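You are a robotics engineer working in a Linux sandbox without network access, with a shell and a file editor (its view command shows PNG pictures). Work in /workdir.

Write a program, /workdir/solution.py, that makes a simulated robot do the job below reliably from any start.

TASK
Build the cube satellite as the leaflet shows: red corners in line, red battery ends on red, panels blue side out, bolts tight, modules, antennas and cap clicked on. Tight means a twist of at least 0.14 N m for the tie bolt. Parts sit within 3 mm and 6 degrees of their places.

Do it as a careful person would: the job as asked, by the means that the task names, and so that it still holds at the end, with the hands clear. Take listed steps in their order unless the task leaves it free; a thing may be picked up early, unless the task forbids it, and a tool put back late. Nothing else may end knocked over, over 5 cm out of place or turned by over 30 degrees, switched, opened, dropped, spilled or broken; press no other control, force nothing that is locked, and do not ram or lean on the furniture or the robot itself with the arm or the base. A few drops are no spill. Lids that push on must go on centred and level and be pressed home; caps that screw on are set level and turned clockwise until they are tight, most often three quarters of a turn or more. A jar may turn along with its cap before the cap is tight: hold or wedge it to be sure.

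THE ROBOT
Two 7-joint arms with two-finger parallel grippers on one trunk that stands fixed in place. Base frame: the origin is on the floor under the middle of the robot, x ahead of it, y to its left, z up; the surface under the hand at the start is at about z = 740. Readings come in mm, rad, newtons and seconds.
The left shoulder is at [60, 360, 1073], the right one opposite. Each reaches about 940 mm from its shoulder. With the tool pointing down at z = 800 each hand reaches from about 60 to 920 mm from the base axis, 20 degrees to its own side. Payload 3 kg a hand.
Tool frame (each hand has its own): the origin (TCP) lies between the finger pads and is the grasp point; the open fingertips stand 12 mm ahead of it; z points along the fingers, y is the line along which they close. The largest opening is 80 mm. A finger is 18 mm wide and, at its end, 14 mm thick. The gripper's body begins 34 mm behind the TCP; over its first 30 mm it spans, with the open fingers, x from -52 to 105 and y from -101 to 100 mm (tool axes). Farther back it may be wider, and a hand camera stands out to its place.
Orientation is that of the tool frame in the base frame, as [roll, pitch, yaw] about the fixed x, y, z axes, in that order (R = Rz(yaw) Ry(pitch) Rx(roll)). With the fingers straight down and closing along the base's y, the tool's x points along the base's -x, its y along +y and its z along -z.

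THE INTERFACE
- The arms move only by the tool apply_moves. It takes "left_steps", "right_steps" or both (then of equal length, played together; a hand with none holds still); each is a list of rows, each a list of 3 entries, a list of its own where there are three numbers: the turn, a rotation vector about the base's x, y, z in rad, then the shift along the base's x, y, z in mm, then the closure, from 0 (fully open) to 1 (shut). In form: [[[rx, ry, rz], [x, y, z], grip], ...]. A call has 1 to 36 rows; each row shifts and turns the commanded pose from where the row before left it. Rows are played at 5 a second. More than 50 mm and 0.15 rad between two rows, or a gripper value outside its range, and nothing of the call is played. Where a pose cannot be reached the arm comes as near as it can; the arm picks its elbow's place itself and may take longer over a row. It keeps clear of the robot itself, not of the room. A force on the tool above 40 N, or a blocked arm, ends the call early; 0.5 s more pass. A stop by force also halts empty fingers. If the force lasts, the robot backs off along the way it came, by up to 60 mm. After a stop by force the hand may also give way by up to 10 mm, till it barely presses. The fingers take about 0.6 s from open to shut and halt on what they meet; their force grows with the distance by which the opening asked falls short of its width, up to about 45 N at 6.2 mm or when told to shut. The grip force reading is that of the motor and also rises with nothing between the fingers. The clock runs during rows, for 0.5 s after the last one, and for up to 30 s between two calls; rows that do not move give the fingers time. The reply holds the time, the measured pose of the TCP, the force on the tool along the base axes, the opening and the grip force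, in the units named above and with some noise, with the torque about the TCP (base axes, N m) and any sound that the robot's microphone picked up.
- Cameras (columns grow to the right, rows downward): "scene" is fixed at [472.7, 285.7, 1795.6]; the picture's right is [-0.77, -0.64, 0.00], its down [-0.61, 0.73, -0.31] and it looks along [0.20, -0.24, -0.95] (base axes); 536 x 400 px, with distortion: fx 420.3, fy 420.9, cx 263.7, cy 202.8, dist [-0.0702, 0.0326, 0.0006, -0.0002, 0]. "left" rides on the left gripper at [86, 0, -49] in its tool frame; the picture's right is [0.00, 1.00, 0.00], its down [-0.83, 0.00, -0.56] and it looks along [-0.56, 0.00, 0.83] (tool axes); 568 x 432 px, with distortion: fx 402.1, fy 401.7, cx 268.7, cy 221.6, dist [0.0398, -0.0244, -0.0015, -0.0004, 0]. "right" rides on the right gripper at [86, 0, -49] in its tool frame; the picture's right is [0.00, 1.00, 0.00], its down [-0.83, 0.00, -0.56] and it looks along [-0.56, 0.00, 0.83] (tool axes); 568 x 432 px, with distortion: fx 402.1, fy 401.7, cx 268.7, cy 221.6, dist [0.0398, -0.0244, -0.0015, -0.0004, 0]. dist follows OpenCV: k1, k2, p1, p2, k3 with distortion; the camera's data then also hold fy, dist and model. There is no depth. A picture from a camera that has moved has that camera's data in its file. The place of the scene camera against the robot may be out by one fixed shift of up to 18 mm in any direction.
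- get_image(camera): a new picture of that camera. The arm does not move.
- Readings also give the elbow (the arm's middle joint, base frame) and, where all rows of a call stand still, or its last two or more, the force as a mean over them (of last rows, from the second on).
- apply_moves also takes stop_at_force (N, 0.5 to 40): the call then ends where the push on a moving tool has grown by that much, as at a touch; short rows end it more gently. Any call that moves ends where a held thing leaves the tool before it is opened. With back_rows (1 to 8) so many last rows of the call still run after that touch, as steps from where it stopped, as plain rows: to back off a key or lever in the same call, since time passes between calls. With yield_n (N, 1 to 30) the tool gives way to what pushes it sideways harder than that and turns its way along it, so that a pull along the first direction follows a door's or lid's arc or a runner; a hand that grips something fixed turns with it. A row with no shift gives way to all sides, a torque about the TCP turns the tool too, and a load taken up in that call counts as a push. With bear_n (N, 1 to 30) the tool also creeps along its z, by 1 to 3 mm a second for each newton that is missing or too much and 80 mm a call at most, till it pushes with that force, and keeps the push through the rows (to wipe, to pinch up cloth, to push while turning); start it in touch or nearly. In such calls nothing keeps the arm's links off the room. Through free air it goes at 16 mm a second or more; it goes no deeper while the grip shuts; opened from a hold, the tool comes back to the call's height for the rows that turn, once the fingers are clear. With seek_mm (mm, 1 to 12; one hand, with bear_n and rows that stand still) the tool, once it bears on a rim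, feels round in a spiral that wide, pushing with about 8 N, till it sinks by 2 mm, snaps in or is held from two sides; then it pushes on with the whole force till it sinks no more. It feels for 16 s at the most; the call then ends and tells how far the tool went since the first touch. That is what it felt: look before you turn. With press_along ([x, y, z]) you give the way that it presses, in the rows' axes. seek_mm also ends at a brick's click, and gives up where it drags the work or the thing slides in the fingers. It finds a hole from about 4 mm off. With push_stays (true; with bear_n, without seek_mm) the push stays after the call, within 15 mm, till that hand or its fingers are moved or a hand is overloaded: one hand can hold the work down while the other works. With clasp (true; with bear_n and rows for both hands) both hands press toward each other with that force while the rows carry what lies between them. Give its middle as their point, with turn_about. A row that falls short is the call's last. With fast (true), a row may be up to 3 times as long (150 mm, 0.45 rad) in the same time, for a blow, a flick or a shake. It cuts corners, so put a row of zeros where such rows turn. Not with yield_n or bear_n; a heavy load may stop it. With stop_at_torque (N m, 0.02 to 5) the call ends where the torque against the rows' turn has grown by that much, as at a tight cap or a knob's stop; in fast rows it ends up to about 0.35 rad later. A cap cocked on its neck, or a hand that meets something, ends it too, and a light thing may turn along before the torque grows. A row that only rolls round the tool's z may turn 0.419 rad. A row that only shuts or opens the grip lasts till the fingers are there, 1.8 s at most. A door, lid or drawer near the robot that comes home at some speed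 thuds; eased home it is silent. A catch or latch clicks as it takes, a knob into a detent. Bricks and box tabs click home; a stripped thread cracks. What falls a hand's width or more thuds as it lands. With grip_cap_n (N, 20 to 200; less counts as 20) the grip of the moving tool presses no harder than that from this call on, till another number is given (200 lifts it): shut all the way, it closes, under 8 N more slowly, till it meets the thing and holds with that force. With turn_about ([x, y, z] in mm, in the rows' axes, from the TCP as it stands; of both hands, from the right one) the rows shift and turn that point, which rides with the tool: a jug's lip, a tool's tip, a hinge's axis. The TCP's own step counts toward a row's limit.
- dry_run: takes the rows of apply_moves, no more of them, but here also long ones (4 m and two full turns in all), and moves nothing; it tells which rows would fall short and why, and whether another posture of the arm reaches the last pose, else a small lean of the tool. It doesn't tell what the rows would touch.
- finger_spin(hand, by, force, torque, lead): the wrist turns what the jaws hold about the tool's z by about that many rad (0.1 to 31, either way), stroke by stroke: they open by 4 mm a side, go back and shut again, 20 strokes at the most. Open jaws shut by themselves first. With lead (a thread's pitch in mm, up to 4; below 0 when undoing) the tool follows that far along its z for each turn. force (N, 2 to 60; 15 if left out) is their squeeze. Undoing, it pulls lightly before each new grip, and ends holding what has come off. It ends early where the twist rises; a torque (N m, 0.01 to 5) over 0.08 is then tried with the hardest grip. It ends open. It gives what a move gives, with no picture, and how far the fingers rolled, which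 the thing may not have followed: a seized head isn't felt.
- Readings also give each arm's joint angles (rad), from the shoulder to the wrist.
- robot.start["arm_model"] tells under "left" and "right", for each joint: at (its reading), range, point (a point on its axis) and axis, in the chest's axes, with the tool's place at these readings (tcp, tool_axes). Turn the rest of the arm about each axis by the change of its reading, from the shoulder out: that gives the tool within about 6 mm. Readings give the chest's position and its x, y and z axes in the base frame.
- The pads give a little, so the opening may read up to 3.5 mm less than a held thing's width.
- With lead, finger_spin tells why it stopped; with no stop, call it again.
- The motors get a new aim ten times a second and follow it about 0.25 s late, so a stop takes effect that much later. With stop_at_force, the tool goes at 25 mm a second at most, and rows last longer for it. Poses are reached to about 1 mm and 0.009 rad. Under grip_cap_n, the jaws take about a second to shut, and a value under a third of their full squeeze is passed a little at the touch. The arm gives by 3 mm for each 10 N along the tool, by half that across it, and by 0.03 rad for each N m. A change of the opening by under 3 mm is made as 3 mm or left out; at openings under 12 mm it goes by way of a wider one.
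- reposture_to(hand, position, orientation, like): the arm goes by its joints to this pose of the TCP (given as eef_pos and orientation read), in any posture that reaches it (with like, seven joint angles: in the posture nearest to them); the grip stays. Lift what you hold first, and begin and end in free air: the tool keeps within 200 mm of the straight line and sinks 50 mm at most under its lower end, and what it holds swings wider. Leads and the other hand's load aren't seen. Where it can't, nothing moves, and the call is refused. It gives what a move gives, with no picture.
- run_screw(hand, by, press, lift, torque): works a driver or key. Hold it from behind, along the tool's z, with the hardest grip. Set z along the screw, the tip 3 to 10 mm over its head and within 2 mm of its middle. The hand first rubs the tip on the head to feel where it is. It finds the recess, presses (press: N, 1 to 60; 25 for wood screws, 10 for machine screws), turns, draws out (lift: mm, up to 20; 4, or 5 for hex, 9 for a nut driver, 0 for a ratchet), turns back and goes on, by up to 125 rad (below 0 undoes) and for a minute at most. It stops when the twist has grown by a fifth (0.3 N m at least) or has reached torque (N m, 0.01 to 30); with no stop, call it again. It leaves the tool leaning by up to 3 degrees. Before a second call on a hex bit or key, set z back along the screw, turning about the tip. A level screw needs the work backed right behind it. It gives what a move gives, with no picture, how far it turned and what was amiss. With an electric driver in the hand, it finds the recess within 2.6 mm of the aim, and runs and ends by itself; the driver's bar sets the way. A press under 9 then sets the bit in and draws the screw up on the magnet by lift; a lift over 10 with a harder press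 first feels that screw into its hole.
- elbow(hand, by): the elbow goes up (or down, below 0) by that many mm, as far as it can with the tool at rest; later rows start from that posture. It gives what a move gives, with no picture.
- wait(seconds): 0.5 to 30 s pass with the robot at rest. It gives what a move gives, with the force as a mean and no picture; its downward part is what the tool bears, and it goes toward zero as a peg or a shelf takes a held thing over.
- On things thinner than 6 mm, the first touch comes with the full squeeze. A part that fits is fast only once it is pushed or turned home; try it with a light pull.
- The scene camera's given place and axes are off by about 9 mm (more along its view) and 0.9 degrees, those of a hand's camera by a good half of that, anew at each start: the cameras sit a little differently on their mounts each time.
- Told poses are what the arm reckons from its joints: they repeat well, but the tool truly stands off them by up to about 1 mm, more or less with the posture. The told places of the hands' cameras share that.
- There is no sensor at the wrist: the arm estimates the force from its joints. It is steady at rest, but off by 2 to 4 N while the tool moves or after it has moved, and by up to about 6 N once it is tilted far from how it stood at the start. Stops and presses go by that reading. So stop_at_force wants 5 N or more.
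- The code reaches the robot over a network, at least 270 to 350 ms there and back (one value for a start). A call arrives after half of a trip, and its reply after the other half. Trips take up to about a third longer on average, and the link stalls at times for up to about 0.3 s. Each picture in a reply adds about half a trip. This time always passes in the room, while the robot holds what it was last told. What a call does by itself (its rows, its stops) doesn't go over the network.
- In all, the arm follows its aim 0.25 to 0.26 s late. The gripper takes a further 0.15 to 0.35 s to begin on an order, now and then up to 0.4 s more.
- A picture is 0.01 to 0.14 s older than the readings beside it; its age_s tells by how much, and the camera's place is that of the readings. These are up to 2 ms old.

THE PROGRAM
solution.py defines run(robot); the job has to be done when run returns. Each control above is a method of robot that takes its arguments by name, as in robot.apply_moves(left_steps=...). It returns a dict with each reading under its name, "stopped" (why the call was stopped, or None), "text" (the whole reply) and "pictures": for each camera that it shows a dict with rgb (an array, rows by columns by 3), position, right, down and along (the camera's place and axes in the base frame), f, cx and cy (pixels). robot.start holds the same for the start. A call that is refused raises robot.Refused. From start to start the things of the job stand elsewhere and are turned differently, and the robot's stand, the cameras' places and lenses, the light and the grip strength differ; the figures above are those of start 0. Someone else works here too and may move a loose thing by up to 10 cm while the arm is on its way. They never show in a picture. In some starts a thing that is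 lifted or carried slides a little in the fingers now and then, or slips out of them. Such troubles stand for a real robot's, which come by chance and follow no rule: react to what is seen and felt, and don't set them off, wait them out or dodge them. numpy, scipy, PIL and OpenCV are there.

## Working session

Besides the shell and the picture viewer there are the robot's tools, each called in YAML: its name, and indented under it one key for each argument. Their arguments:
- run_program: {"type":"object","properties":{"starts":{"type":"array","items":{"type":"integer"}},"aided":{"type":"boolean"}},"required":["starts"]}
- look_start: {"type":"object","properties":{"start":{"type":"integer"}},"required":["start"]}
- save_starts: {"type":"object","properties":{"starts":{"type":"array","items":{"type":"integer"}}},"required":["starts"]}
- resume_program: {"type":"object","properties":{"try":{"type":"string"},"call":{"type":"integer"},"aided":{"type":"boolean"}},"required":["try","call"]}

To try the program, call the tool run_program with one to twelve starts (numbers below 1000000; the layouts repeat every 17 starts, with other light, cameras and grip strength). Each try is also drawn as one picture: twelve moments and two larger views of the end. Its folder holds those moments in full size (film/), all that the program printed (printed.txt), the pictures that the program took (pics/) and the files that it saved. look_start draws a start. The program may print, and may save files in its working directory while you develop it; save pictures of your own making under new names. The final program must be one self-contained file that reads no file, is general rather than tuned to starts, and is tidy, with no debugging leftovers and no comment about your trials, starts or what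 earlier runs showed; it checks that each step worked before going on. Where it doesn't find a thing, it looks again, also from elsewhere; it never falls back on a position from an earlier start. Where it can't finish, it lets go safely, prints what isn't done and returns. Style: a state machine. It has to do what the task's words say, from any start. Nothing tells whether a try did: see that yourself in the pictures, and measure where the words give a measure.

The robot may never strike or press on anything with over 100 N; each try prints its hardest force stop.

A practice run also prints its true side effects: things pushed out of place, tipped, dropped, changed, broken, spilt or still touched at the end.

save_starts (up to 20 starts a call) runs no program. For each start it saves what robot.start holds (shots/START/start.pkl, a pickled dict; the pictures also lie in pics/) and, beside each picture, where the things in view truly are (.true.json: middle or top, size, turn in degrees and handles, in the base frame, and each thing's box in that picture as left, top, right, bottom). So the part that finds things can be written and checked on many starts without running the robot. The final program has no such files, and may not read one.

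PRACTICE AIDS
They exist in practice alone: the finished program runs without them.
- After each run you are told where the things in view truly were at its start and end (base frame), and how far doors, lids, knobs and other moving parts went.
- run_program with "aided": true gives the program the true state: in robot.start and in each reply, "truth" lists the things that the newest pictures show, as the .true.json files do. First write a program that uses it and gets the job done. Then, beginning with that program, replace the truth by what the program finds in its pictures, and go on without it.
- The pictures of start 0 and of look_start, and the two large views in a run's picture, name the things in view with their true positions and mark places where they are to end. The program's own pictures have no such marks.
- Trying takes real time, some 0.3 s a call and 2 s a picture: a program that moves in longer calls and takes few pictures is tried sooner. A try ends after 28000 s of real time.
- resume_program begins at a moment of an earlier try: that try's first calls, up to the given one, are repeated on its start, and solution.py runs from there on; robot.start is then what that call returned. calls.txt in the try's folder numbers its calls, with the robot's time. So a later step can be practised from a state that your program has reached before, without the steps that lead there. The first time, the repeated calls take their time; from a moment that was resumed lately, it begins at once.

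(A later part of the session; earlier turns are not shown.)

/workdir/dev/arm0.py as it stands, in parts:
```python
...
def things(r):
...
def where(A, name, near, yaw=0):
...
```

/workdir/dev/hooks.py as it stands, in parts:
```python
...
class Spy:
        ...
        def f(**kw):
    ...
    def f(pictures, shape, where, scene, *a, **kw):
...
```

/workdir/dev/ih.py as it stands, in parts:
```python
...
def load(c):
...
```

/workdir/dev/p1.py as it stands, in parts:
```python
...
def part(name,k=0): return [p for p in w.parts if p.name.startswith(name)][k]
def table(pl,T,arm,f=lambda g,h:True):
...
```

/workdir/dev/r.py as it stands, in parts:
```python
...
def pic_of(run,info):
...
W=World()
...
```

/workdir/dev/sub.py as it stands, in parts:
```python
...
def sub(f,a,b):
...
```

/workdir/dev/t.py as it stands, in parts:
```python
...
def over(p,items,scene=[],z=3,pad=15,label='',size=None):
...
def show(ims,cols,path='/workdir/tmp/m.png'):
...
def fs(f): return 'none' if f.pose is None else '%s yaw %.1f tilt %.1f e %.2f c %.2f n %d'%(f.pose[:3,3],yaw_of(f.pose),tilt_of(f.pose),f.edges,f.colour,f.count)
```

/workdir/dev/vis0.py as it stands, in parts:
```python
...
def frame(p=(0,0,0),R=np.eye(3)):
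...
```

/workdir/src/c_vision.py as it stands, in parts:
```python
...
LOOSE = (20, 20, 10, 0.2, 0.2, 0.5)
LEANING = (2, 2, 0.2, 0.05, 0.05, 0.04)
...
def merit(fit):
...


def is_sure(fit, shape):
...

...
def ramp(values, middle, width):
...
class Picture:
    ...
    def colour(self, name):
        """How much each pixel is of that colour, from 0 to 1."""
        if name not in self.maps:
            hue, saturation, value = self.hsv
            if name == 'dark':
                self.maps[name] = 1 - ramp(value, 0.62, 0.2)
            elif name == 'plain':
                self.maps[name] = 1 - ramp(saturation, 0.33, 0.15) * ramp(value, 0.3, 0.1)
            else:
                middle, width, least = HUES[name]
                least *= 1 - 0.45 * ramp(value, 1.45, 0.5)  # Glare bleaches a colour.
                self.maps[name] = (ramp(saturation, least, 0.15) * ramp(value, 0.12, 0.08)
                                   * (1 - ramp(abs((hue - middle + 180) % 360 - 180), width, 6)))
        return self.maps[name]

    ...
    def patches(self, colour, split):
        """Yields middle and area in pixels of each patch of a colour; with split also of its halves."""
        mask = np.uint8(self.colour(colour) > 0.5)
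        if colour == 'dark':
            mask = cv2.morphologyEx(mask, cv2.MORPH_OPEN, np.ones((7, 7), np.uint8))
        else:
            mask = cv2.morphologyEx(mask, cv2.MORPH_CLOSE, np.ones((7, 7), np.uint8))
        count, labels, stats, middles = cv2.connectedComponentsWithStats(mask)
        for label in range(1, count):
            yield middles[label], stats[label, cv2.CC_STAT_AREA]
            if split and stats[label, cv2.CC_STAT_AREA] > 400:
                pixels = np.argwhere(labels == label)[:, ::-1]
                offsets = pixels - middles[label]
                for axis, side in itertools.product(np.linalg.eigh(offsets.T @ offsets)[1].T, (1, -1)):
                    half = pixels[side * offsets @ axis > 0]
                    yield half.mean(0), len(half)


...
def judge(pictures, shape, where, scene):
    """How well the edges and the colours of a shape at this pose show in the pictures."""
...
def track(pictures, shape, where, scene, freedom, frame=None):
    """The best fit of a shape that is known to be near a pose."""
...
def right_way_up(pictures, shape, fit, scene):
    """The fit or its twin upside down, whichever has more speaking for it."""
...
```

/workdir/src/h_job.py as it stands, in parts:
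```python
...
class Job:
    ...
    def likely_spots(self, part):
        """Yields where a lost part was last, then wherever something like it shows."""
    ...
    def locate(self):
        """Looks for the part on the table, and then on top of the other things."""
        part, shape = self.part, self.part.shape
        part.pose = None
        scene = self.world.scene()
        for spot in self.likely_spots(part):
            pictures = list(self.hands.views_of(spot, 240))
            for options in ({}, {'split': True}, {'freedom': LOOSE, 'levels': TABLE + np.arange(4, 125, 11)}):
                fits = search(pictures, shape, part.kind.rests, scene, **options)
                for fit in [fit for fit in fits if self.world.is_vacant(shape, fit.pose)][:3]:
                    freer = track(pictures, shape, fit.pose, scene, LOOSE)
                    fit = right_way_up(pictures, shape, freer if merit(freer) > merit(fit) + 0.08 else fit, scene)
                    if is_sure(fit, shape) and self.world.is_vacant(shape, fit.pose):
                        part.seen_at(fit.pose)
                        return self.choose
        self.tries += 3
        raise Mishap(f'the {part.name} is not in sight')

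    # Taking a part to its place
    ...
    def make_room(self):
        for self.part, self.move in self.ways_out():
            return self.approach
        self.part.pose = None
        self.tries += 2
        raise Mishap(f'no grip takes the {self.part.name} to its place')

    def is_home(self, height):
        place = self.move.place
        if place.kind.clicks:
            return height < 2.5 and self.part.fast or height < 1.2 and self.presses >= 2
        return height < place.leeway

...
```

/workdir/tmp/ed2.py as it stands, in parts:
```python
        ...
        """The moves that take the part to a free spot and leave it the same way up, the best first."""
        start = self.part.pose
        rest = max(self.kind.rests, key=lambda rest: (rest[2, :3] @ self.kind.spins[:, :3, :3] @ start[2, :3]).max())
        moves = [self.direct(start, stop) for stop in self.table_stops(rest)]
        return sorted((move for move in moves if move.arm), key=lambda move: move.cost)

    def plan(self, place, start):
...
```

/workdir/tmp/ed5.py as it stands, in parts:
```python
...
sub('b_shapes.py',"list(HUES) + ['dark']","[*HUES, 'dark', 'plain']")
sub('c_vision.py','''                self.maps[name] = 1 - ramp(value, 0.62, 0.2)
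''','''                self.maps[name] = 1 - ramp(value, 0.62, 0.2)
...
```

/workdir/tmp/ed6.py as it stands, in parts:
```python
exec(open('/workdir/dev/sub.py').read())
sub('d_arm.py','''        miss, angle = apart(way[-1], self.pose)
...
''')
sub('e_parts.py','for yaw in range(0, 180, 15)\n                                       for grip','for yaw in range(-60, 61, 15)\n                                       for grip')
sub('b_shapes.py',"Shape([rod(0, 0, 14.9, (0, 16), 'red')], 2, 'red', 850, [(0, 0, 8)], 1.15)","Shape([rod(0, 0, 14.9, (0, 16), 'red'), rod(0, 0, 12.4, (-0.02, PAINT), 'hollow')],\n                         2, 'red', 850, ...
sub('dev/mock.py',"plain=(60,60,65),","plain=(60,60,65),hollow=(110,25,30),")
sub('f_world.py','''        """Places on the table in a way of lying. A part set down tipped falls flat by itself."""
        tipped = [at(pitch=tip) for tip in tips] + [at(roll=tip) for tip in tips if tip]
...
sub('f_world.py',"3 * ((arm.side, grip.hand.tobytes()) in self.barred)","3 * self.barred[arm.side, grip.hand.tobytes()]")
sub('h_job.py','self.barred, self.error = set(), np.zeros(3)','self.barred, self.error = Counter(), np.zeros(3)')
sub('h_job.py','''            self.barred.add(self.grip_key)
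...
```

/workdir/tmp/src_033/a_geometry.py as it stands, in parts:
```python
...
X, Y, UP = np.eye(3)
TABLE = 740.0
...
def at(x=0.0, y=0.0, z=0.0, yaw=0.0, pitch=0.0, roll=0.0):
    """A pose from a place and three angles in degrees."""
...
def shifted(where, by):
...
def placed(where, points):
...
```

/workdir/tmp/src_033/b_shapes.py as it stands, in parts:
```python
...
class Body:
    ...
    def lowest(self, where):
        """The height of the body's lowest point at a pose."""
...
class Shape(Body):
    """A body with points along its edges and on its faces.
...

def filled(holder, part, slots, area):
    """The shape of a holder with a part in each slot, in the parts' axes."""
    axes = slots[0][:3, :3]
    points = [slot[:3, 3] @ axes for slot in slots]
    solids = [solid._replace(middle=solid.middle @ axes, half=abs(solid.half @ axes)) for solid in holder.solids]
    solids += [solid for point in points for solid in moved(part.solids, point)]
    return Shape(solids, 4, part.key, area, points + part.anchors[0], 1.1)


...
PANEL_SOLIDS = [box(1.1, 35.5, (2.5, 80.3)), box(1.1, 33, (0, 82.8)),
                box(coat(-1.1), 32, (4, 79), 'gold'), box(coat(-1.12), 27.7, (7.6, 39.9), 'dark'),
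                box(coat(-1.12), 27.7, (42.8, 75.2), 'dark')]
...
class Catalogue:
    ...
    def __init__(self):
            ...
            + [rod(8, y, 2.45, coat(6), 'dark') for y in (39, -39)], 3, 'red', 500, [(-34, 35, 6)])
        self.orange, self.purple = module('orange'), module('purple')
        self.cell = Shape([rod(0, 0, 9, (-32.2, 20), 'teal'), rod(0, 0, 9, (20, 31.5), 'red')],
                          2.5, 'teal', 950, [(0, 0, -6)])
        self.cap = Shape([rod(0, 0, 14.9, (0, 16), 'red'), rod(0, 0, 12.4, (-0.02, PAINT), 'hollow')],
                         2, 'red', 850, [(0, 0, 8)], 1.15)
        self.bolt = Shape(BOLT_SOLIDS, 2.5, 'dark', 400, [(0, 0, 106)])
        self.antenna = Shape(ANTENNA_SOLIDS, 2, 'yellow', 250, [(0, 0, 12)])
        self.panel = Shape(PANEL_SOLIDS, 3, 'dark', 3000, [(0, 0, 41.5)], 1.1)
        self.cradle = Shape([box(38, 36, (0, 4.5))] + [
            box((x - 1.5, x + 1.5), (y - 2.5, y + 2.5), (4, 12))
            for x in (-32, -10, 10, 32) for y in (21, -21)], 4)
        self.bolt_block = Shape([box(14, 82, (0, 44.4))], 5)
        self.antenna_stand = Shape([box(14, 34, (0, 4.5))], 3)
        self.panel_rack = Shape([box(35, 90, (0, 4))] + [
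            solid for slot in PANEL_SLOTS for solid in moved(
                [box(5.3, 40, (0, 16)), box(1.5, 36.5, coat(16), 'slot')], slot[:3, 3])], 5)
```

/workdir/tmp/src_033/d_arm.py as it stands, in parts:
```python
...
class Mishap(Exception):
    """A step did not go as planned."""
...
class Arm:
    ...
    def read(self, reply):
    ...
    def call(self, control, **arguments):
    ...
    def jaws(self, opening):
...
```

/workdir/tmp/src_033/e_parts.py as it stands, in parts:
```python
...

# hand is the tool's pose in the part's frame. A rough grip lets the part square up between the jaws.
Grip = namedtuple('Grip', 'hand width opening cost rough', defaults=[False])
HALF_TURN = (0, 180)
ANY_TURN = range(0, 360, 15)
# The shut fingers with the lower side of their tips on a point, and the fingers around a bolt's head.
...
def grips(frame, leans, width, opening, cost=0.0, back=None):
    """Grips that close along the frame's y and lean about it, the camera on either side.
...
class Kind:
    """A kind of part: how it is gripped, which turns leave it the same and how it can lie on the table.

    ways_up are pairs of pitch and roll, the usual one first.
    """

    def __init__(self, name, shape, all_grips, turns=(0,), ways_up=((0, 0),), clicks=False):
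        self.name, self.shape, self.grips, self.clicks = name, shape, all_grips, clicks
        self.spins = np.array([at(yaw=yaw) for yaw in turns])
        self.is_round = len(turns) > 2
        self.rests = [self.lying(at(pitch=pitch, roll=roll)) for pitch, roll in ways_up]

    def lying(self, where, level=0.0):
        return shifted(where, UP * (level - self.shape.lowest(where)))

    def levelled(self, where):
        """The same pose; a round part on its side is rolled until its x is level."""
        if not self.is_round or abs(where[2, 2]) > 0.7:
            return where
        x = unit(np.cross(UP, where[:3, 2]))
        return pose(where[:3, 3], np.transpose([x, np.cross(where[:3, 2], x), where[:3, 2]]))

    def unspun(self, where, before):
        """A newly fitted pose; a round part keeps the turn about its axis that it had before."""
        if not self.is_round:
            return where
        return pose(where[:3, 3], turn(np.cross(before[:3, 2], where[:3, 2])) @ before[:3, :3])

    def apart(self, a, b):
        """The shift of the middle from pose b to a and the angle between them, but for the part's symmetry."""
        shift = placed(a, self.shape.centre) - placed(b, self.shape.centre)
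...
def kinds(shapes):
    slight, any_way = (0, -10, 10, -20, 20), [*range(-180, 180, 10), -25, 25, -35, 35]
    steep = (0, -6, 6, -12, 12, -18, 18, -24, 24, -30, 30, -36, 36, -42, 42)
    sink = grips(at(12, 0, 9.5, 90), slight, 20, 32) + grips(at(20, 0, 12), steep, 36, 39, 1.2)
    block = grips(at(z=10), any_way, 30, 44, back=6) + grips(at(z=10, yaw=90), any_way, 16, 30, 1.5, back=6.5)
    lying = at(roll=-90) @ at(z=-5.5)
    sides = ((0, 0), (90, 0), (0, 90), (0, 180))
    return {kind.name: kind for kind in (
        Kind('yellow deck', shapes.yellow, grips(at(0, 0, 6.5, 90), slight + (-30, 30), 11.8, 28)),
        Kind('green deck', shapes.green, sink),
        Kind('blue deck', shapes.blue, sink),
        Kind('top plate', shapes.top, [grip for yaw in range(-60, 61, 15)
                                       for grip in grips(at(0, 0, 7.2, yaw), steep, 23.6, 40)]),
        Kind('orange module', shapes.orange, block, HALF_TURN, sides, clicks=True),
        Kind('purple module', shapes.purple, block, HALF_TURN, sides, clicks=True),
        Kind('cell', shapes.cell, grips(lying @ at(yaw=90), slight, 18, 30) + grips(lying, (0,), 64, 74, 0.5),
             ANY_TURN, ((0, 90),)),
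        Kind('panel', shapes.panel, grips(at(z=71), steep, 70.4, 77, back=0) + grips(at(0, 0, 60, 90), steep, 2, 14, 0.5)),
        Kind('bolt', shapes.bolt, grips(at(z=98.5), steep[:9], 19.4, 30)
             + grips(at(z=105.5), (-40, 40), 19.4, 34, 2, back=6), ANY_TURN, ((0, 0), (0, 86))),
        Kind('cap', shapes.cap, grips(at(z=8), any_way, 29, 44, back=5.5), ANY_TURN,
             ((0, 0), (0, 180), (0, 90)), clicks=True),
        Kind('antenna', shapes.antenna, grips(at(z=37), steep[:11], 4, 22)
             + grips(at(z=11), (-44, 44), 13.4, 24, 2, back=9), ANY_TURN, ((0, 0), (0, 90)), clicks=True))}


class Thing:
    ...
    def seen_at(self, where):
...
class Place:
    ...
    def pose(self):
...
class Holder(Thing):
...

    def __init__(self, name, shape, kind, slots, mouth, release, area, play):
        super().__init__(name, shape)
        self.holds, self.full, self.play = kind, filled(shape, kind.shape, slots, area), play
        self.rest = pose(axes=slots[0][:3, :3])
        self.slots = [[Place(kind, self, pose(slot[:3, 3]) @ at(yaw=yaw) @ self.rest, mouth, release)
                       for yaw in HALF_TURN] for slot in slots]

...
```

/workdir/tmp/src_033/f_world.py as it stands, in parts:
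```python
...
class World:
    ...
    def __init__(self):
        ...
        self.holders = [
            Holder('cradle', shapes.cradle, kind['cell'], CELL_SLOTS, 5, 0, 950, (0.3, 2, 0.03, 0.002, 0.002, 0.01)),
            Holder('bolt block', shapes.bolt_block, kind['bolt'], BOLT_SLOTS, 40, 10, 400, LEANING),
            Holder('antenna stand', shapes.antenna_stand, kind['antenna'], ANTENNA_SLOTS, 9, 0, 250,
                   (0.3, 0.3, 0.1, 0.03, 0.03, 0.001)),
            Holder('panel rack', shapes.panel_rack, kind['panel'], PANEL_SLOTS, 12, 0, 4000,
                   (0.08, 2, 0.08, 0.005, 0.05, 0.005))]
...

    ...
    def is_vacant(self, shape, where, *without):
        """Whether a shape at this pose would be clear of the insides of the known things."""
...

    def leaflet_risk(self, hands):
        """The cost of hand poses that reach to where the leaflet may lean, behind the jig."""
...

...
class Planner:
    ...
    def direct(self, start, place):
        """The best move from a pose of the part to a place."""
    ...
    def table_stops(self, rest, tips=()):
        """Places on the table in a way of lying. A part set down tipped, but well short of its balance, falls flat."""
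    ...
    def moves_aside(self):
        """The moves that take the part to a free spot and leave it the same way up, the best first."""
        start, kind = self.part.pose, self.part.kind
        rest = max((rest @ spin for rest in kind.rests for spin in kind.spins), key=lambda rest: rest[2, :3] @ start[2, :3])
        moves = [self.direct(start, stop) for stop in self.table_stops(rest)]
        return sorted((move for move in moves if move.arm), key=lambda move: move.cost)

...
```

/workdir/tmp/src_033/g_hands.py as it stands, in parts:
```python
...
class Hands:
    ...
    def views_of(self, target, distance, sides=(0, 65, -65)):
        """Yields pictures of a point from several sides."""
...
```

View /workdir/tmp/m.png

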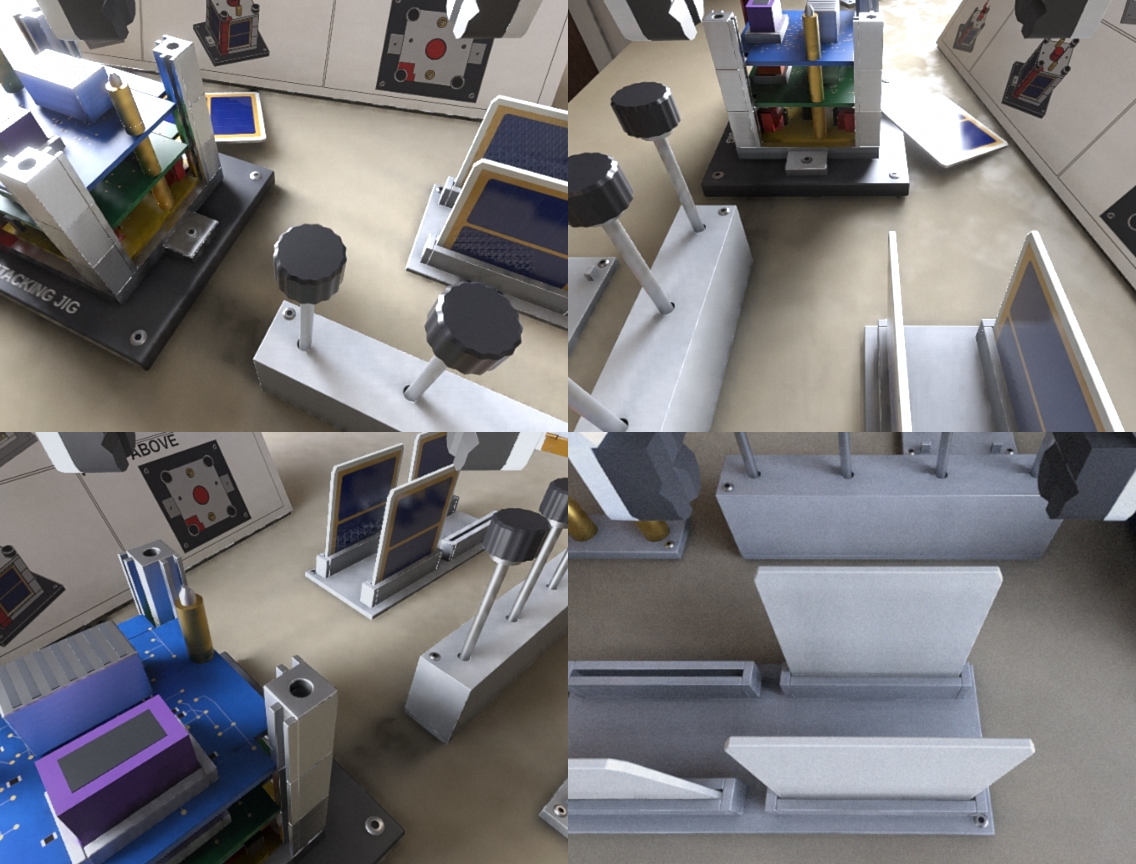

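```bash
cd /workdir; cat dev/sub.py; cat dev/t.py | head -30; cat dev/mock.py | head -120
```

```text
import os
def sub(f,a,b):
    f=f if f.startswith('/') else '/workdir/src/'+f if os.path.exists('/workdir/src/'+f) else '/workdir/'+f
    s=open(f).read(); assert s.count(a)==1,(f,a,s.count(a)); open(f,'w').write(s.replace(a,b))
import pickle,glob,json,time,sys,os
for f in sorted(glob.glob('/workdir/src/[a-y]_*.py')): exec(compile(open(f).read(),f,'exec'))
np.set_printoptions(precision=2,suppress=True,linewidth=200)
def told(raw): return pose(raw['position'],np.array([raw['right'],raw['down'],raw['along']]).T)
def gain_of(raw):
    m=np.median(raw['rgb'][::4,::4].reshape(-1,3),axis=0); g=np.array([1,.97,.91])/m; return g/g.mean()
def mk(raw,gap=80,mount=MOUNT,off=0,gain=None):
    return Picture(raw,shifted(told(raw)@inv(MOUNT),-np.array(off)*np.ones(3)),mount,gain_of(raw) if gain is None else gain,gap)
def over(p,items,scene=[],z=3,pad=15,label='',size=None):
    pts=[];ok=[]
    for sh,T in items:
        e=Edges(p,sh,T,scene,2); pts.append(p.project(e.points)[0]); ok.append(e.matched())
    uv=np.vstack(pts); ok=np.concatenate(ok)
    if len(uv)==0 or pad>500: lo,hi=np.array([0,0]),p.size
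    else: lo=np.clip(uv.min(0)-pad,0,None).astype(int); hi=np.minimum(uv.max(0)+pad,p.size).astype(int)
    if size: z=size/max(hi-lo)
    im=cv2.resize(np.uint8(np.clip(p.rgb*150,0,255))[lo[1]:hi[1],lo[0]:hi[0]],None,fx=z,fy=z,interpolation=cv2.INTER_CUBIC)
    for q,o in zip((uv-lo+.5)*z-.5,ok): cv2.circle(im,(int(round(q[0])),int(round(q[1]))),1,(0,255,0) if o else (255,0,255),-1)
    im=np.ascontiguousarray(im[::-1,::-1]); cv2.putText(im,label,(3,12),0,0.45,(255,255,0),1); return im
def show(ims,cols,path='/workdir/tmp/m.png'):
    h=max(i.shape[0] for i in ims); w=max(i.shape[1] for i in ims)
    ims=[np.pad(i,((0,h-i.shape[0]),(0,w-i.shape[1]),(0,0))) for i in ims]
    while len(ims)%cols: ims.append(np.zeros_like(ims[0]))
    cv2.imwrite(path,np.vstack([np.hstack(ims[i:i+cols]) for i in range(0,len(ims),cols)])[:,:,::-1])
def fs(f): return 'none' if f.pose is None else '%s yaw %.1f tilt %.1f e %.2f c %.2f n %d'%(f.pose[:3,3],yaw_of(f.pose),tilt_of(f.pose),f.edges,f.colour,f.count)
"""mock.py layout [slip] [seed] [only]: kinematic stand-in for the robot"""
import os; os.environ['OMP_NUM_THREADS']=os.environ['OPENBLAS_NUM_THREADS']='1'
exec(open('/workdir/dev/t.py').read()); cv2.setNumThreads(1)
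RGB=dict(grey=(150,150,155),red=(190,40,45),dark=(40,40,45),yellow=(205,165,25),green=(35,120,70),blue=(35,80,180),orange=(220,95,30),purple=(105,55,160),teal=(30,140,145),brass=(170,140,70),gold=(170,150,90),slot=(80,80,85),plain=(60,60,65),hollow=(110,25,30),thread=(200,200,200))
def render(scene,cam,f=402.,size=(568,432),c=(268.7,221.6)):
    u,v=np.meshgrid(np.arange(size[0],dtype='f4'),np.arange(size[1],dtype='f4'))
    rays=np.dstack([(u-c[0])/f,(v-c[1])/f,np.ones_like(u)])@np.float32(cam[:3,:3].T); eye=cam[:3,3]
    depth=(TABLE-eye[2])/np.minimum(rays[...,2],-1e-3); img=np.empty(u.shape+(3,),'f4'); img[:]=(150,143,133)
    light=unit(np.array([.35,.5,.8])); cs=np.array(list(itertools.product((-1,1),repeat=3)))
    for body,T in scene:
        e=placed(inv(T),eye); L=np.float32(light@T[:3,:3])
        for s in body.solids:
            q=(placed(T,s.middle+cs*s.half)-eye)@cam[:3,:3]
            if q[:,2].max()<5: continue
            p=q[:,:2]/np.maximum(q[:,2:],5)*f+c; lo=np.clip(p.min(0),0,size).astype(int); hi=np.clip(p.max(0)+2,0,size).astype(int)
            if (hi<=lo).any(): continue
            sl=np.s_[lo[1]:hi[1],lo[0]:hi[0]]; d=rays[sl]@np.float32(T[:3,:3])+1e-7; o=np.float32(e-s.middle); h=np.float32(s.half)
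            m=-o/d; w=h/abs(d); n3=m-w; near=n3.max(2); far=(m+w).min(2); k=n3.argmax(2); sh=-np.sign(np.take_along_axis(d,k[...,None],2)[...,0])*L[k]
            if s.is_round:
                a=d[...,0]**2+d[...,1]**2; b=o[0]*d[...,0]+o[1]*d[...,1]; r=np.sqrt(np.maximum(b*b-a*(o[0]**2+o[1]**2-h[0]**2),0)); t=(-b-r)/a
                side=t>n3[...,2]; near=np.maximum(n3[...,2],t); far=np.minimum((m+w)[...,2],(-b+r)/a)
                sh=np.where(side,((o[0]+t*d[...,0])*L[0]+(o[1]+t*d[...,1])*L[1])/h[0],-np.sign(d[...,2])*L[2])
            hit=(near<far)&(near>0)&(near<depth[sl]+.004); depth[sl][hit]=near[hit]; img[sl][hit]=(.85+.35*sh[hit,None])*RGB[str(s.colour)]
    return np.uint8(np.clip(cv2.GaussianBlur(img,(0,0),.6)+np.random.normal(0,1.5,img.shape),0,255))
def flat(p,G,s,h):
    if p.name=='panel' and abs(G[1,0])>.9:
        G=pose(axes=turn(np.cross(G[:3,0],Y*np.sign(G[1,0]))))@G; G[1,3]=0; s.gap[h]=1.5
    return G
class Mock:
    class Refused(Exception): pass
    def __init__(s,layout,slip,seed):
        s.rng=rng=np.random.default_rng(seed); s.slip=slip; s.w=w=World(); w.area=0; s.t=0; s.notes=[]
        st=pickle.load(open(f'/workdir/shots/{layout}/start.pkl','rb')); d=json.load(open(f'/workdir/shots/{layout}/pics/000_scene.true.json')); d=d if isinstance(d,list) else d['things']
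        w.jig.pose=at(770,100,762)
        for h,p in zip(w.holders,((630,-70),(730,-115),(730,-265),(844,-170))):
            h.pose=at(*p,740)
            for part,slot in zip([q for q in w.parts if q.kind is h.holds],h.slots): part.pose=slot[0].pose@(at(pitch=rng.uniform(-3,3)) if part.name=='panel' else at(pitch=rng.uniform(-1,1),roll=rng.uniform(-1,1)) if part.name!='cell' else at())
        for p in w.parts:
            if p.pose is None and p.name!='cap': t=[t for t in d if t['name'].startswith(p.name[:3])][0]; p.pose=at(*t['centre'][:2],740,t['yaw']+90)
        cap=[p for p in w.parts if p.name=='cap'][0]; cap.pose=at(*[(725,-366),(656,-253),(670,-266),(641,-314),(611,-331),(597,-253),(618,-268),(634,-310),(650,-272),(635,-349),(588,-210),(705,-329),(571,-251),(665,-321),(622,-170),(694,-336),(732,-358)][layout],740)
        s.T={};s.gap={};s.held={};s.mount={};s.sh={}
        for h in ('left','right'):
            s.T[h]=pose(st[h+'_eef_pos'],Rotation.from_euler('xyz',st[h+'_orientation']).as_matrix()); s.gap[h]=80.; s.held[h]=None
            s.mount[h]=MOUNT@pose(rng.normal(0,1,3)*(2.5,2.5,5),turn(rng.normal(0,.006,3)))
        s.start=dict(s.reply(),arm_model=st['arm_model'],pictures={h:s.pic(h) for h in s.T}); s.start['chest position']=st['chest position']
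        s.arms={h:Arm(s,h) for h in s.T}; s.fuse=None; s.meddle=[p for p in w.parts if p.name in('yellow deck','blue deck','orange module','cap','top plate') and rng.random()<slip]
        s.places=w.places+[p for h in w.holders for sl in h.slots for p in sl]; s.g=None
        for p in w.parts: p.turns=0
    def reply(s,stopped=None,text=''):
        r=dict(stopped=stopped,text=(stopped or '')+'\n'+text,time=round(s.t,1))
        for h in s.T: r.update({h+'_eef_pos':s.T[h][:3,3].round(1).tolist(),h+'_orientation':Rotation.from_matrix(s.T[h][:3,:3]).as_euler('xyz').round(3).tolist(),h+'_finger_gap':s.gap[h],h+'_gripper_force':0,h+'_contact_force':[0,0,0],h+'_joint angles':[0]*7})
        return r
    def pic(s,h):
        scene=s.w.scene()+[(Body([q for k in (1,-1) for g in [s.gap[h]/2] for q in (box(8.75,(k*g,k*(g+9.35)),(-5.5,9.7),'dark'),box(8.7,(k*(g+9.35),k*(g+14)),(-34,9.5)),box(8.7,(k*g,k*(g+9.35)),(-34,-5.5)))]),s.T[h])]+[(v[0].shape,s.T[k]@v[1]) for k,v in s.held.items() if v]
        c=s.T[h]@MOUNT; return dict(rgb=render(scene,s.T[h]@s.mount[h]),position=c[:3,3],right=c[:3,0],down=c[:3,1],along=c[:3,2],f=402.,cx=268.7,cy=221.6)
    def get_image(s,camera):
        s.t+=.5; p=s.pic(camera); np.savez_compressed(f"{DIR}/{NOW['call']:03d}_{camera}",**p) if os.environ.get('PICS') else 0
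        return dict(s.reply(),pictures={camera:p},truth=[dict(name=p.name,centre=placed(p.pose,p.shape.centre).round(1),yaw=round(yaw_of(p.pose),1),tilt=round(float(tilt_of(p.pose)),1)) for p in s.w.parts if p.pose is not None]+[dict(name=v[0].name,centre=placed(s.T[k]@v[1],v[0].shape.centre).round(1),yaw=0,tilt=0) for k,v in s.held.items() if v])
    def dry_run(s,**kw): return dict(text='every row is in reach')
    def note(s,m): s.notes.append(m); P('   @@',m)
    def slot_of(s,part,T):
        for pl in s.places:
            if pl.kind is part.kind and pl.host.pose is not None and (pl.host.kind is None or pl.host.place):
                d=T[:3,3]-pl.pose[:3,3]; tol={'cell':2.6,'bolt':1.3,'panel':1.4}.get(part.name,.8)+(1.5 if pl not in s.w.places else 0)
                if norm(d[:2])<tol+(2 if d[2]<pl.mouth-3 else 0) and part.kind.apart(T,pl.pose)[1]<5 and d[2]<pl.mouth+8: return pl
    def ground(s):
        if s.g is None: s.g=s.w.ground()
        return s.g
    def drop(s,h,tumble):
        part,G=s.held[h]; T=s.T[h]@G; s.held[h]=None; pl=s.slot_of(part,T); g=s.ground()
        if pl:
            part.pose=shifted(min(pl.pose@part.kind.spins,key=lambda q:apart(q,T)[1]),UP*(2 if part.kind.clicks and not part.fast and pl in s.w.places else 4 if part.name=='bolt' and pl in s.w.places else 0)+np.r_[s.rng.normal(0,.15,2),0]); part.place=pl if pl in s.w.places else None
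        else:
            rests=part.kind.rests; rests=[r for r in rests if abs(r[2,2])<.5] if part.name in('bolt','antenna') else [part.kind.lying(at(pitch=90))] if part.name=='panel' else rests
            c=placed(T,part.shape.centre)
            if tumble and len(rests)>1: R=at(yaw=s.rng.uniform(0,360))@rests[s.rng.integers(len(rests))]; c[:2]+=s.rng.normal(0,10,2)
            else: R=min((at(yaw=y)@r@sp for r in rests for sp in part.kind.spins for y in range(0,360,3)),key=lambda q:apart(q,T)[1])
            R=part.kind.lying(shifted(R,c-placed(R,part.shape.centre)),TABLE); part.pose=shifted(R,UP*g.lift(part.shape,R,0))
            if tumble and part.shape.lowest(part.pose)>TABLE+1 and s.rng.random()<.7: s.shove(part,40); part.pose=part.kind.lying(part.pose,TABLE)
            s.note('%s lies at %s'%(part.name,ps(part.pose)))
        s.g=None
    def shove(s,part,r):
        g=s.w.ground(part)
        for k in range(500):
            T=part.kind.lying(shifted(part.pose,turn(UP*s.rng.uniform(0,7))@X*(r+k/4)),TABLE)
            if g.lift(part.shape,T,12)<12.1 and 570<T[0,3]<900: part.pose=T; s.g=None; return
    def jaws(s,h,want):
        if s.held[h]:
            if want>s.gap[h]+1: s.drop(h,False); s.gap[h]=want
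            return
        if want<s.gap[h]-1:
            for p in s.w.parts:
                if p.pose is None or norm(p.pose[:3,3]-s.T[h][:3,3])>130: continue
                q=placed(inv(s.T[h])@p.pose,p.shape.skin); q=q[(abs(q[:,0])<8.75)&(q[:,2]<12)&(q[:,2]>-5)&(abs(q[:,1])<s.gap[h]/2)]
                if len(q) and np.ptp(q[:,1])>want:
                    G=shifted(inv(s.T[h])@p.pose,-Y*(q[:,1].max()+q[:,1].min())/2); s.gap[h]=float(np.ptp(q[:,1])-.5); G=flat(p,G,s,h); s.held[h]=(p,G); p.pose=p.place=None; p.fast=False; s.g=None
                    s.fuse=int(s.rng.integers(4,25)) if s.rng.random()<s.slip and p.name not in('panel','bolt','antenna') else None; return
        s.gap[h]=want
    def apply_moves(s,left_steps=None,right_steps=None,stop_at_force=None):
        h='left' if left_steps else 'right'; rows=left_steps or right_steps; s.t+=.85; text=''; hit=False
        assert 1<=len(rows)<=36
        for r,d,g in rows:
            assert norm(d)<=50 and norm(r)<=.15 and 0<=g<=1,(r,d,g)
            s.t+=max(.2,norm(d)/25 if stop_at_force else 0); s.jaws(h,80*(1-g)); T=pose(s.T[h][:3,3]+d,turn(r)@s.T[h][:3,:3])
            if s.arms[h].slack(T)<0: s.note('short of reach %.0f'%s.arms[h].slack(T))
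            for p in list(s.meddle):
                if p.pose is not None and norm(p.pose[:3,3]-T[:3,3])<120: s.meddle.remove(p); s.shove(p,s.rng.uniform(60,100)); s.note('moved '+p.name)
            need=s.ground().hand_lift(T,s.gap[h],0,0)
            if s.held[h]:
                p,G=s.held[h]; pl=s.slot_of(p,T@G); firm=(stop_at_force or 0)>15
                own=pl.pose[2,3]+(2 if p.kind.clicks and not(firm or p.fast) and pl in s.w.places else 0)-(T@G)[2,3] if pl else s.ground().lift(p.shape,T@G,0)
                if pl and firm and own>-.5 and p.kind.clicks and not p.fast: p.fast=True; text+='heard: snap\n'
                need=max(need,own)
            elif (stop_at_force or 0)>15 and need>0:
                for p in s.w.parts:
                    if p.place and p.kind.clicks and not p.fast and norm(p.pose[:2,3]-T[:2,3])<16: p.fast=True; p.pose=shifted(p.pose,-2*UP); s.g=None; text+='heard: snap\n'; need-=2
            if need>.3 and d[2]<0 and stop_at_force: s.T[h]=shifted(T,UP*need); return s.reply('the force on the tool changed',text)
            if need>.6 and not hit and not(d[2]>0 and norm(d[:2])<.3) and norm(d)>.5: hit=True; s.note('COLLISION %.1f at %s'%(need,hs(T)))
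            s.T[h]=T
            if s.held[h] and s.fuse is not None:
```

```bash
cd /workdir; python3 - <<'E'
exec(open('/workdir/dev/sub.py').read())
sub('e_parts.py','''# hand is the tool's pose in the part's frame. A rough grip lets the part square up between the jaws.
Grip = namedtuple('Grip', 'hand width opening cost rough', defaults=[False])
''','''# hand is the tool's pose in the part's frame. A rough grip lets the part square up between the jaws.
# For a thin grip the fingertips go down to what the part lies on.
Grip = namedtuple('Grip', 'hand width opening cost rough thin', defaults=[False, False])
''')
sub('e_parts.py','''    """A kind of part: how it is gripped, which turns leave it the same and how it can lie on the table.

    ways_up are pairs of pitch and roll, the usual one first.
    """

    def __init__(self, name, shape, all_grips, turns=(0,), ways_up=((0, 0),), clicks=False):
        self.name, self.shape, self.grips, self.clicks = name, shape, all_grips, clicks
        self.spins = np.array([at(yaw=yaw) for yaw in turns])
        self.is_round = len(turns) > 2
        self.rests = [self.lying(at(pitch=pitch, roll=roll)) for pitch, roll in ways_up]

    def lying(self, where, level=0.0):
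        return shifted(where, UP * (level - self.shape.lowest(where)))
''','''    """A kind of part: how it is gripped, which turns leave it the same and how it can lie on the table.

    ways_up are pairs of pitch and roll, the usual one first.
    """

    def __init__(self, name, shape, all_grips, spins=(at(),), ways_up=((0, 0),), clicks=False):
        self.name, self.shape, self.grips, self.clicks = name, shape, all_grips, clicks
        self.spins, self.is_round = np.array(spins), len(spins) > 2
        self.rests = [self.lying(at(pitch=pitch, roll=roll)) for pitch, roll in ways_up]
        self.leanings = [self.lying(at(pitch=tip) @ at(yaw=yaw) @ rest)
                         for rest in self.rests[1:] or self.rests for tip in (18, 36, 54, 72) for yaw in range(0, 360, 45)]

    def lying(self, where, level=0.0):
        return shifted(where, UP * (level - self.shape.lowest(where)))

    def flat(self, where):
        """The nearest pose in which the part rests on the table. It does not stay on end if it can lie."""
        rests = self.rests[1:] if self.shape.radius > 35 and self.rests[1:] else self.rests
        up = max(((rest @ spin)[2, :3] for rest in rests for spin in self.spins), key=lambda up: up @ where[2, :3])
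        axes = Rotation.align_vectors([UP], [where[:3, :3] @ up])[0].as_matrix() @ where[:3, :3]
        return self.lying(pose(placed(where, self.shape.centre) - axes @ self.shape.centre, axes), TABLE)
''')
sub('e_parts.py','''        """A newly fitted pose; a round part keeps the turn about its axis that it had before."""
        if not self.is_round:
            return where
''','''        """A newly fitted pose, or its twin that is turned most like the pose before."""
        if not self.is_round:
            return min(where @ self.spins, key=lambda twin: apart(twin, before)[1])
''')
sub('e_parts.py','''    sides = ((0, 0), (90, 0), (0, 90), (0, 180))
''','''    sides = ((0, 0), (90, 0), (0, 90), (0, 180))
    two_ways, all_round = ([at(yaw=yaw) for yaw in yaws] for yaws in (HALF_TURN, ANY_TURN))
    upright = grips(at(z=71), steep, 70.4, 77, back=0) + grips(at(0, 0, 60, 90), steep, 2, 14, 0.5)
    fallen = [grip._replace(thin=True) for side in (1, -1) for z in (73, 57, 42)
              for grip in grips(at(-0.5 * side, 0, z, 0, 90 * side), (0, -15, 15, -30, 30, 40, 47), 70.4, 79, 1)]
''')
sub('e_parts.py',"block, HALF_TURN, sides, clicks=True),\n        Kind('purple module', shapes.purple, block, HALF_TURN,","block, two_ways, sides, clicks=True),\n        Kind('purple module', shapes.purple, block, two_ways,")
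sub('e_parts.py',"             ANY_TURN, ((0, 90),)),","             all_round, ((0, 90),)),")
sub('e_parts.py',"""        Kind('panel', shapes.panel, grips(at(z=71), steep, 70.4, 77, back=0) + grips(at(0, 0, 60, 90), steep, 2, 14, 0.5)),
""","""        Kind('panel', shapes.panel, upright + fallen, (at(), at(z=82.8, roll=180)), ((0, 0), (90, 0), (-90, 0))),
""")
sub('e_parts.py',"back=6), ANY_TURN, ((0, 0), (0, 86))),","back=6), all_round, ((0, 0), (0, 86))),")
sub('e_parts.py',"back=5.5), ANY_TURN,","back=5.5), all_round,")
sub('e_parts.py',"back=9), ANY_TURN,","back=9), all_round,")
sub('e_parts.py',"""    def __init__(self, name, shape, kind, slots, mouth, release, area, play):
        super().__init__(name, shape)
        self.holds, self.full, self.play = kind, filled(shape, kind.shape, slots, area), play
""","""    def __init__(self, name, shape, kind, slots, mouth, release, patch, play):
        super().__init__(name, shape)
        self.holds, self.full, self.play = kind, filled(shape, kind.shape, slots, *patch), play
""")
sub('b_shapes.py','''def filled(holder, part, slots, area):''','''def filled(holder, part, slots, key, area):''')
sub('b_shapes.py','''Shape(solids, 4, part.key, area,''','''Shape(solids, 4, key, area,''')
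sub('b_shapes.py',"""Shape(PANEL_SOLIDS, 3, 'dark', 3000, [(0, 0, 41.5)], 1.1)""","""Shape(PANEL_SOLIDS, 3, 'even', 2500, [(0, 0, z) for z in (41.5, 24, 59)], 1.1)""")
sub('f_world.py',"""CELL_SLOTS, 5, 0, 950, (0.3, 2, 0.03, 0.002, 0.002, 0.01)),""","""CELL_SLOTS, 5, 0, ('teal', 950),
                   (0.3, 2, 0.03, 0.002, 0.002, 0.01)),""")
sub('f_world.py',"40, 10, 400, LEANING","40, 10, ('dark', 400), LEANING")
sub('f_world.py',"9, 0, 250,","9, 0, ('yellow', 250),")
sub('f_world.py',"12, 0, 4000,","12, 0, ('dark', 4000),")
sub('f_world.py','''        start, kind = self.part.pose, self.part.kind
        rest = max((rest @ spin for rest in kind.rests for spin in kind.spins), key=lambda rest: rest[2, :3] @ start[2, :3])
        moves = [self.direct(start, stop) for stop in self.table_stops(rest)]
''','''        start = self.part.pose
        rest = self.part.kind.flat(start)
        rest = shifted(rest, -placed(rest, self.part.shape.centre))
        moves = [self.direct(start, stop) for stop in self.table_stops(rest)]
''')
sub('c_vision.py',"""            elif name == 'plain':
""","""            elif name == 'even':
                root = cv2.GaussianBlur(np.sqrt(self.rgb), (0, 0), 1.2)
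                slope = np.hypot(cv2.Sobel(root, -1, 1, 0), cv2.Sobel(root, -1, 0, 1)).max(2) / 8
                self.maps[name] = 1 - ramp(slope, 2.5 * np.median(slope) + 0.002, 0.001)
            elif name == 'plain':
""")
sub('c_vision.py',"""        if colour == 'dark':
            mask""","""        if colour in ('dark', 'even'):
            mask""")
E
cat > dev/pv.py <<'E'
"""pv.py RUN call...: 'even' patches"""
exec(open('/workdir/dev/r.py').read())
run=sys.argv[1]; L={l['call']:l for l in pickle.load(open(f'/workdir/runs/{run}/looks.pkl','rb'))['looks']}; ims=[]
for c in sys.argv[2:]:
    p=pic_of(run,L[int(c)]); m=cv2.morphologyEx(np.uint8(p.colour('even')>.5),cv2.MORPH_OPEN,np.ones((7,7),np.uint8))
    n,lab=cv2.connectedComponents(m); col=np.random.default_rng(0).integers(60,255,(n,3)); col[0]=0
    ims.append(np.uint8(np.clip(p.rgb*75+col[lab]*.5,0,255))[::-1,::-1])
show(ims,2)
E
python3 dev/pv.py 033_start106 244 246 248 236
```

```text
(no output)
```

View /workdir/tmp/m.png

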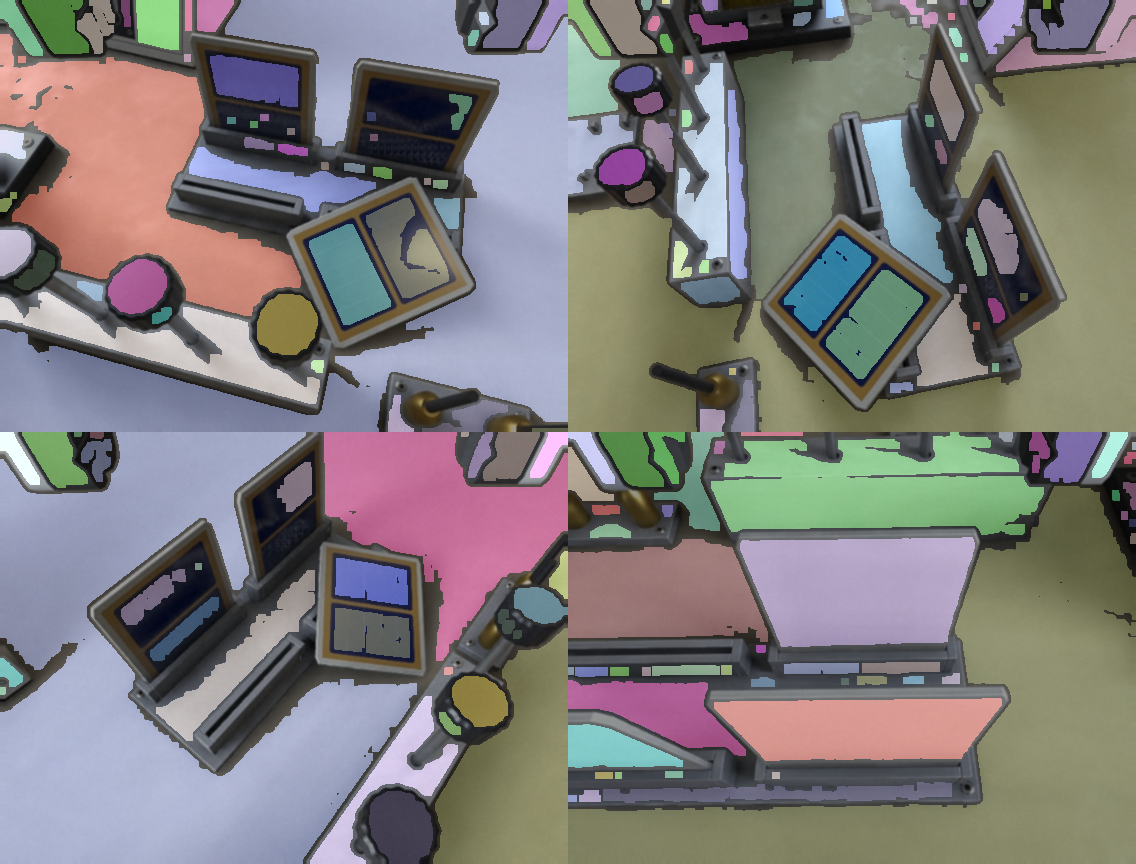

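```bash
cd /workdir; python3 - <<'E'
exec(open('/workdir/dev/sub.py').read())
sub('h_job.py','''        """Looks for the part on the table, and then on top of the other things."""
        part, shape = self.part, self.part.shape
        part.pose = None
        scene = self.world.scene()
        for spot in self.likely_spots(part):
            pictures = list(self.hands.views_of(spot, 240))
            for options in ({}, {'split': True}, {'freedom': LOOSE, 'levels': TABLE + np.arange(4, 125, 11)}):
                fits = search(pictures, shape, part.kind.rests, scene, **options)
                for fit in [fit for fit in fits if self.world.is_vacant(shape, fit.pose)][:3]:
                    freer = track(pictures, shape, fit.pose, scene, LOOSE)
                    fit = right_way_up(pictures, shape, freer if merit(freer) > merit(fit) + 0.08 else fit, scene)
                    if is_sure(fit, shape) and self.world.is_vacant(shape, fit.pose):
                        part.seen_at(fit.pose)
                        return self.choose
        self.tries += 3
        raise Mishap(f'the {part.name} is not in sight')
''','''        self.part.pose = None
        for spot in self.likely_spots(self.part):
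            where = self.world.find_in(list(self.hands.views_of(spot, 240)), self.part.kind)
            if where is not None:
                self.part.seen_at(where)
                return self.choose
        self.tries += 3
        raise Mishap(f'the {self.part.name} is not in sight')
''')
sub('f_world.py','''    def leaflet_risk(self, hands):''','''    def find_in(self, pictures, kind):
        """The pose of a stray part, or None. It may lie on the table, lean on something or lie on top of it."""
        shape, scene = kind.shape, self.scene()
        for rests, options in ((kind.rests, {}), (kind.rests, {'split': True}), (kind.leanings, {'freedom': LOOSE}),
                               (kind.rests, {'freedom': LOOSE, 'levels': TABLE + np.arange(4, 125, 11)})):
            fits = search(pictures, shape, rests, scene, **options)
            for fit in [fit for fit in fits if self.is_vacant(shape, fit.pose)][:3]:
                freer = track(pictures, shape, fit.pose, scene, LOOSE)
                fit = right_way_up(pictures, shape, freer if merit(freer) > merit(fit) + 0.08 else fit, scene)
                if is_sure(fit, shape) and self.is_vacant(shape, fit.pose):
                    return fit.pose
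        return None

    def leaflet_risk(self, hands):''')
E
cat > dev/fi.py <<'E'
"""fi.py RUN snap kind call...: find_in offline"""
exec(open('/workdir/dev/r.py').read())
run,snap,kind=sys.argv[1:4]; L={l['call']:l for l in pickle.load(open(f'/workdir/runs/{run}/looks.pkl','rb'))['looks']}
S=pickle.load(open(f'/workdir/runs/{run}/snaps.pkl','rb'))[int(snap)]
for t,v in zip(W.things,S['things']): t.pose=v[0]
K=[p for p in W.parts if p.name.startswith(kind)][0].kind; pics=[pic_of(run,L[int(c)]) for c in sys.argv[4:]]
_s=search
def search(*a,**k):
    t=time.time(); r=_s(*a,**k); print('search',len(r),'%.0fs'%(time.time()-t)); [print('   ',fs(f),W.is_vacant(K.shape,f.pose)) for f in r[:4]]; return r
T=W.find_in(pics,K); print(len(K.shape.edge))
if T is not None: print(fs(judge(pics,K.shape,T,W.scene())),placed(T,K.shape.centre),'lowest',K.shape.lowest(T)); show([over(p,[(K.shape,T)],W.scene(),size=330,pad=40) for p in pics],3)
E
python3 dev/fi.py 033_start106 242 panel 244 246 248; python3 dev/fi.py 032_start29 340 panel 342 344 346
```

```text
search 25 14s
    [ 844.95 -160.2   741.15] yaw 58.2 tilt 90.1 e 0.82 c 0.50 n 192 False
    [ 872.15 -123.36  740.08] yaw -0.1 tilt 0.0 e 0.78 c 0.50 n 119 False
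    [696.87   6.38 741.  ] yaw 13.0 tilt 89.9 e 0.67 c 0.50 n 52 True
    [ 874.15 -123.77  740.03] yaw -4.9 tilt 0.1 e 0.62 c 0.50 n 205 False
search 75 45s
    [ 844.95 -160.2   741.15] yaw 58.2 tilt 90.1 e 0.82 c 0.50 n 192 False
    [ 846.79 -159.61  741.15] yaw 178.8 tilt 90.0 e 0.80 c 0.50 n 153 False
    [ 872.15 -123.36  740.08] yaw -0.1 tilt 0.0 e 0.78 c 0.50 n 119 False
    [845.23 -76.83 741.23] yaw -140.8 tilt 90.0 e 0.78 c 0.50 n 131 False
search 33 57s
    [ 869.32 -123.02  745.04] yaw 0.3 tilt 3.4 e 0.92 c 0.50 n 323 False
    [ 869.32 -123.02  745.04] yaw 0.3 tilt 3.4 e 0.92 c 0.50 n 323 False
    [ 824.43 -245.44  764.19] yaw -180.0 tilt 100.3 e 0.92 c 0.50 n 396 True
    [ 776.98 -179.22  749.32] yaw 180.0 tilt 79.6 e 0.92 c 0.50 n 396 True
424
[ 824.43 -245.44  764.19] yaw -180.0 tilt 100.3 e 0.92 c 0.50 n 396 [ 800.71 -212.33  756.75] lowest 740.2534300389344
search 54 35s
    [ 869.36 -126.19  739.94] yaw -179.8 tilt 0.1 e 1.00 c 0.50 n 39 False
    [ 869.33 -126.01  740.  ] yaw -179.7 tilt 0.1 e 1.00 c 0.50 n 39 False
    [ 869.47 -127.74  739.96] yaw -179.7 tilt 0.2 e 1.00 c 0.50 n 27 False
    [ 939.1 -347.9  741.1] yaw 163.1 tilt 90.0 e 1.00 c 0.50 n 27 True
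search 142 97s
    [ 869.36 -126.19  739.94] yaw -179.8 tilt 0.1 e 1.00 c 0.50 n 39 False
    [ 869.32 -126.08  740.03] yaw -179.8 tilt 0.0 e 1.00 c 0.50 n 39 False
    [ 869.33 -126.01  740.  ] yaw -179.7 tilt 0.1 e 1.00 c 0.50 n 39 False
    [ 869.47 -127.74  739.96] yaw -179.7 tilt 0.2 e 1.00 c 0.50 n 27 False
search 53 86s
    [582.54 170.67 810.17] yaw -87.8 tilt 123.9 e 1.00 c 0.50 n 37 True
    [1279.29   33.48  752.35] yaw 80.2 tilt 89.1 e 1.00 c 0.50 n 25 True
    [1217.49   42.77  746.79] yaw 81.0 tilt 89.3 e 1.00 c 0.50 n 26 True
    [ 872.74 -128.88  741.95] yaw 179.4 tilt 3.6 e 0.98 c 0.50 n 53 False
search 50 43s
    [ 872.11 -128.18  741.98] yaw 179.5 tilt 3.0 e 1.00 c 0.50 n 49 False
    [ 873.   -129.16  741.68] yaw 179.3 tilt 3.7 e 1.00 c 0.50 n 51 False
    [1220.82    7.8   763.01] yaw 91.1 tilt 100.9 e 1.00 c 0.50 n 25 True
    [1334.2    20.52  737.34] yaw 89.4 tilt 92.5 e 1.00 c 0.50 n 28 True
424
```

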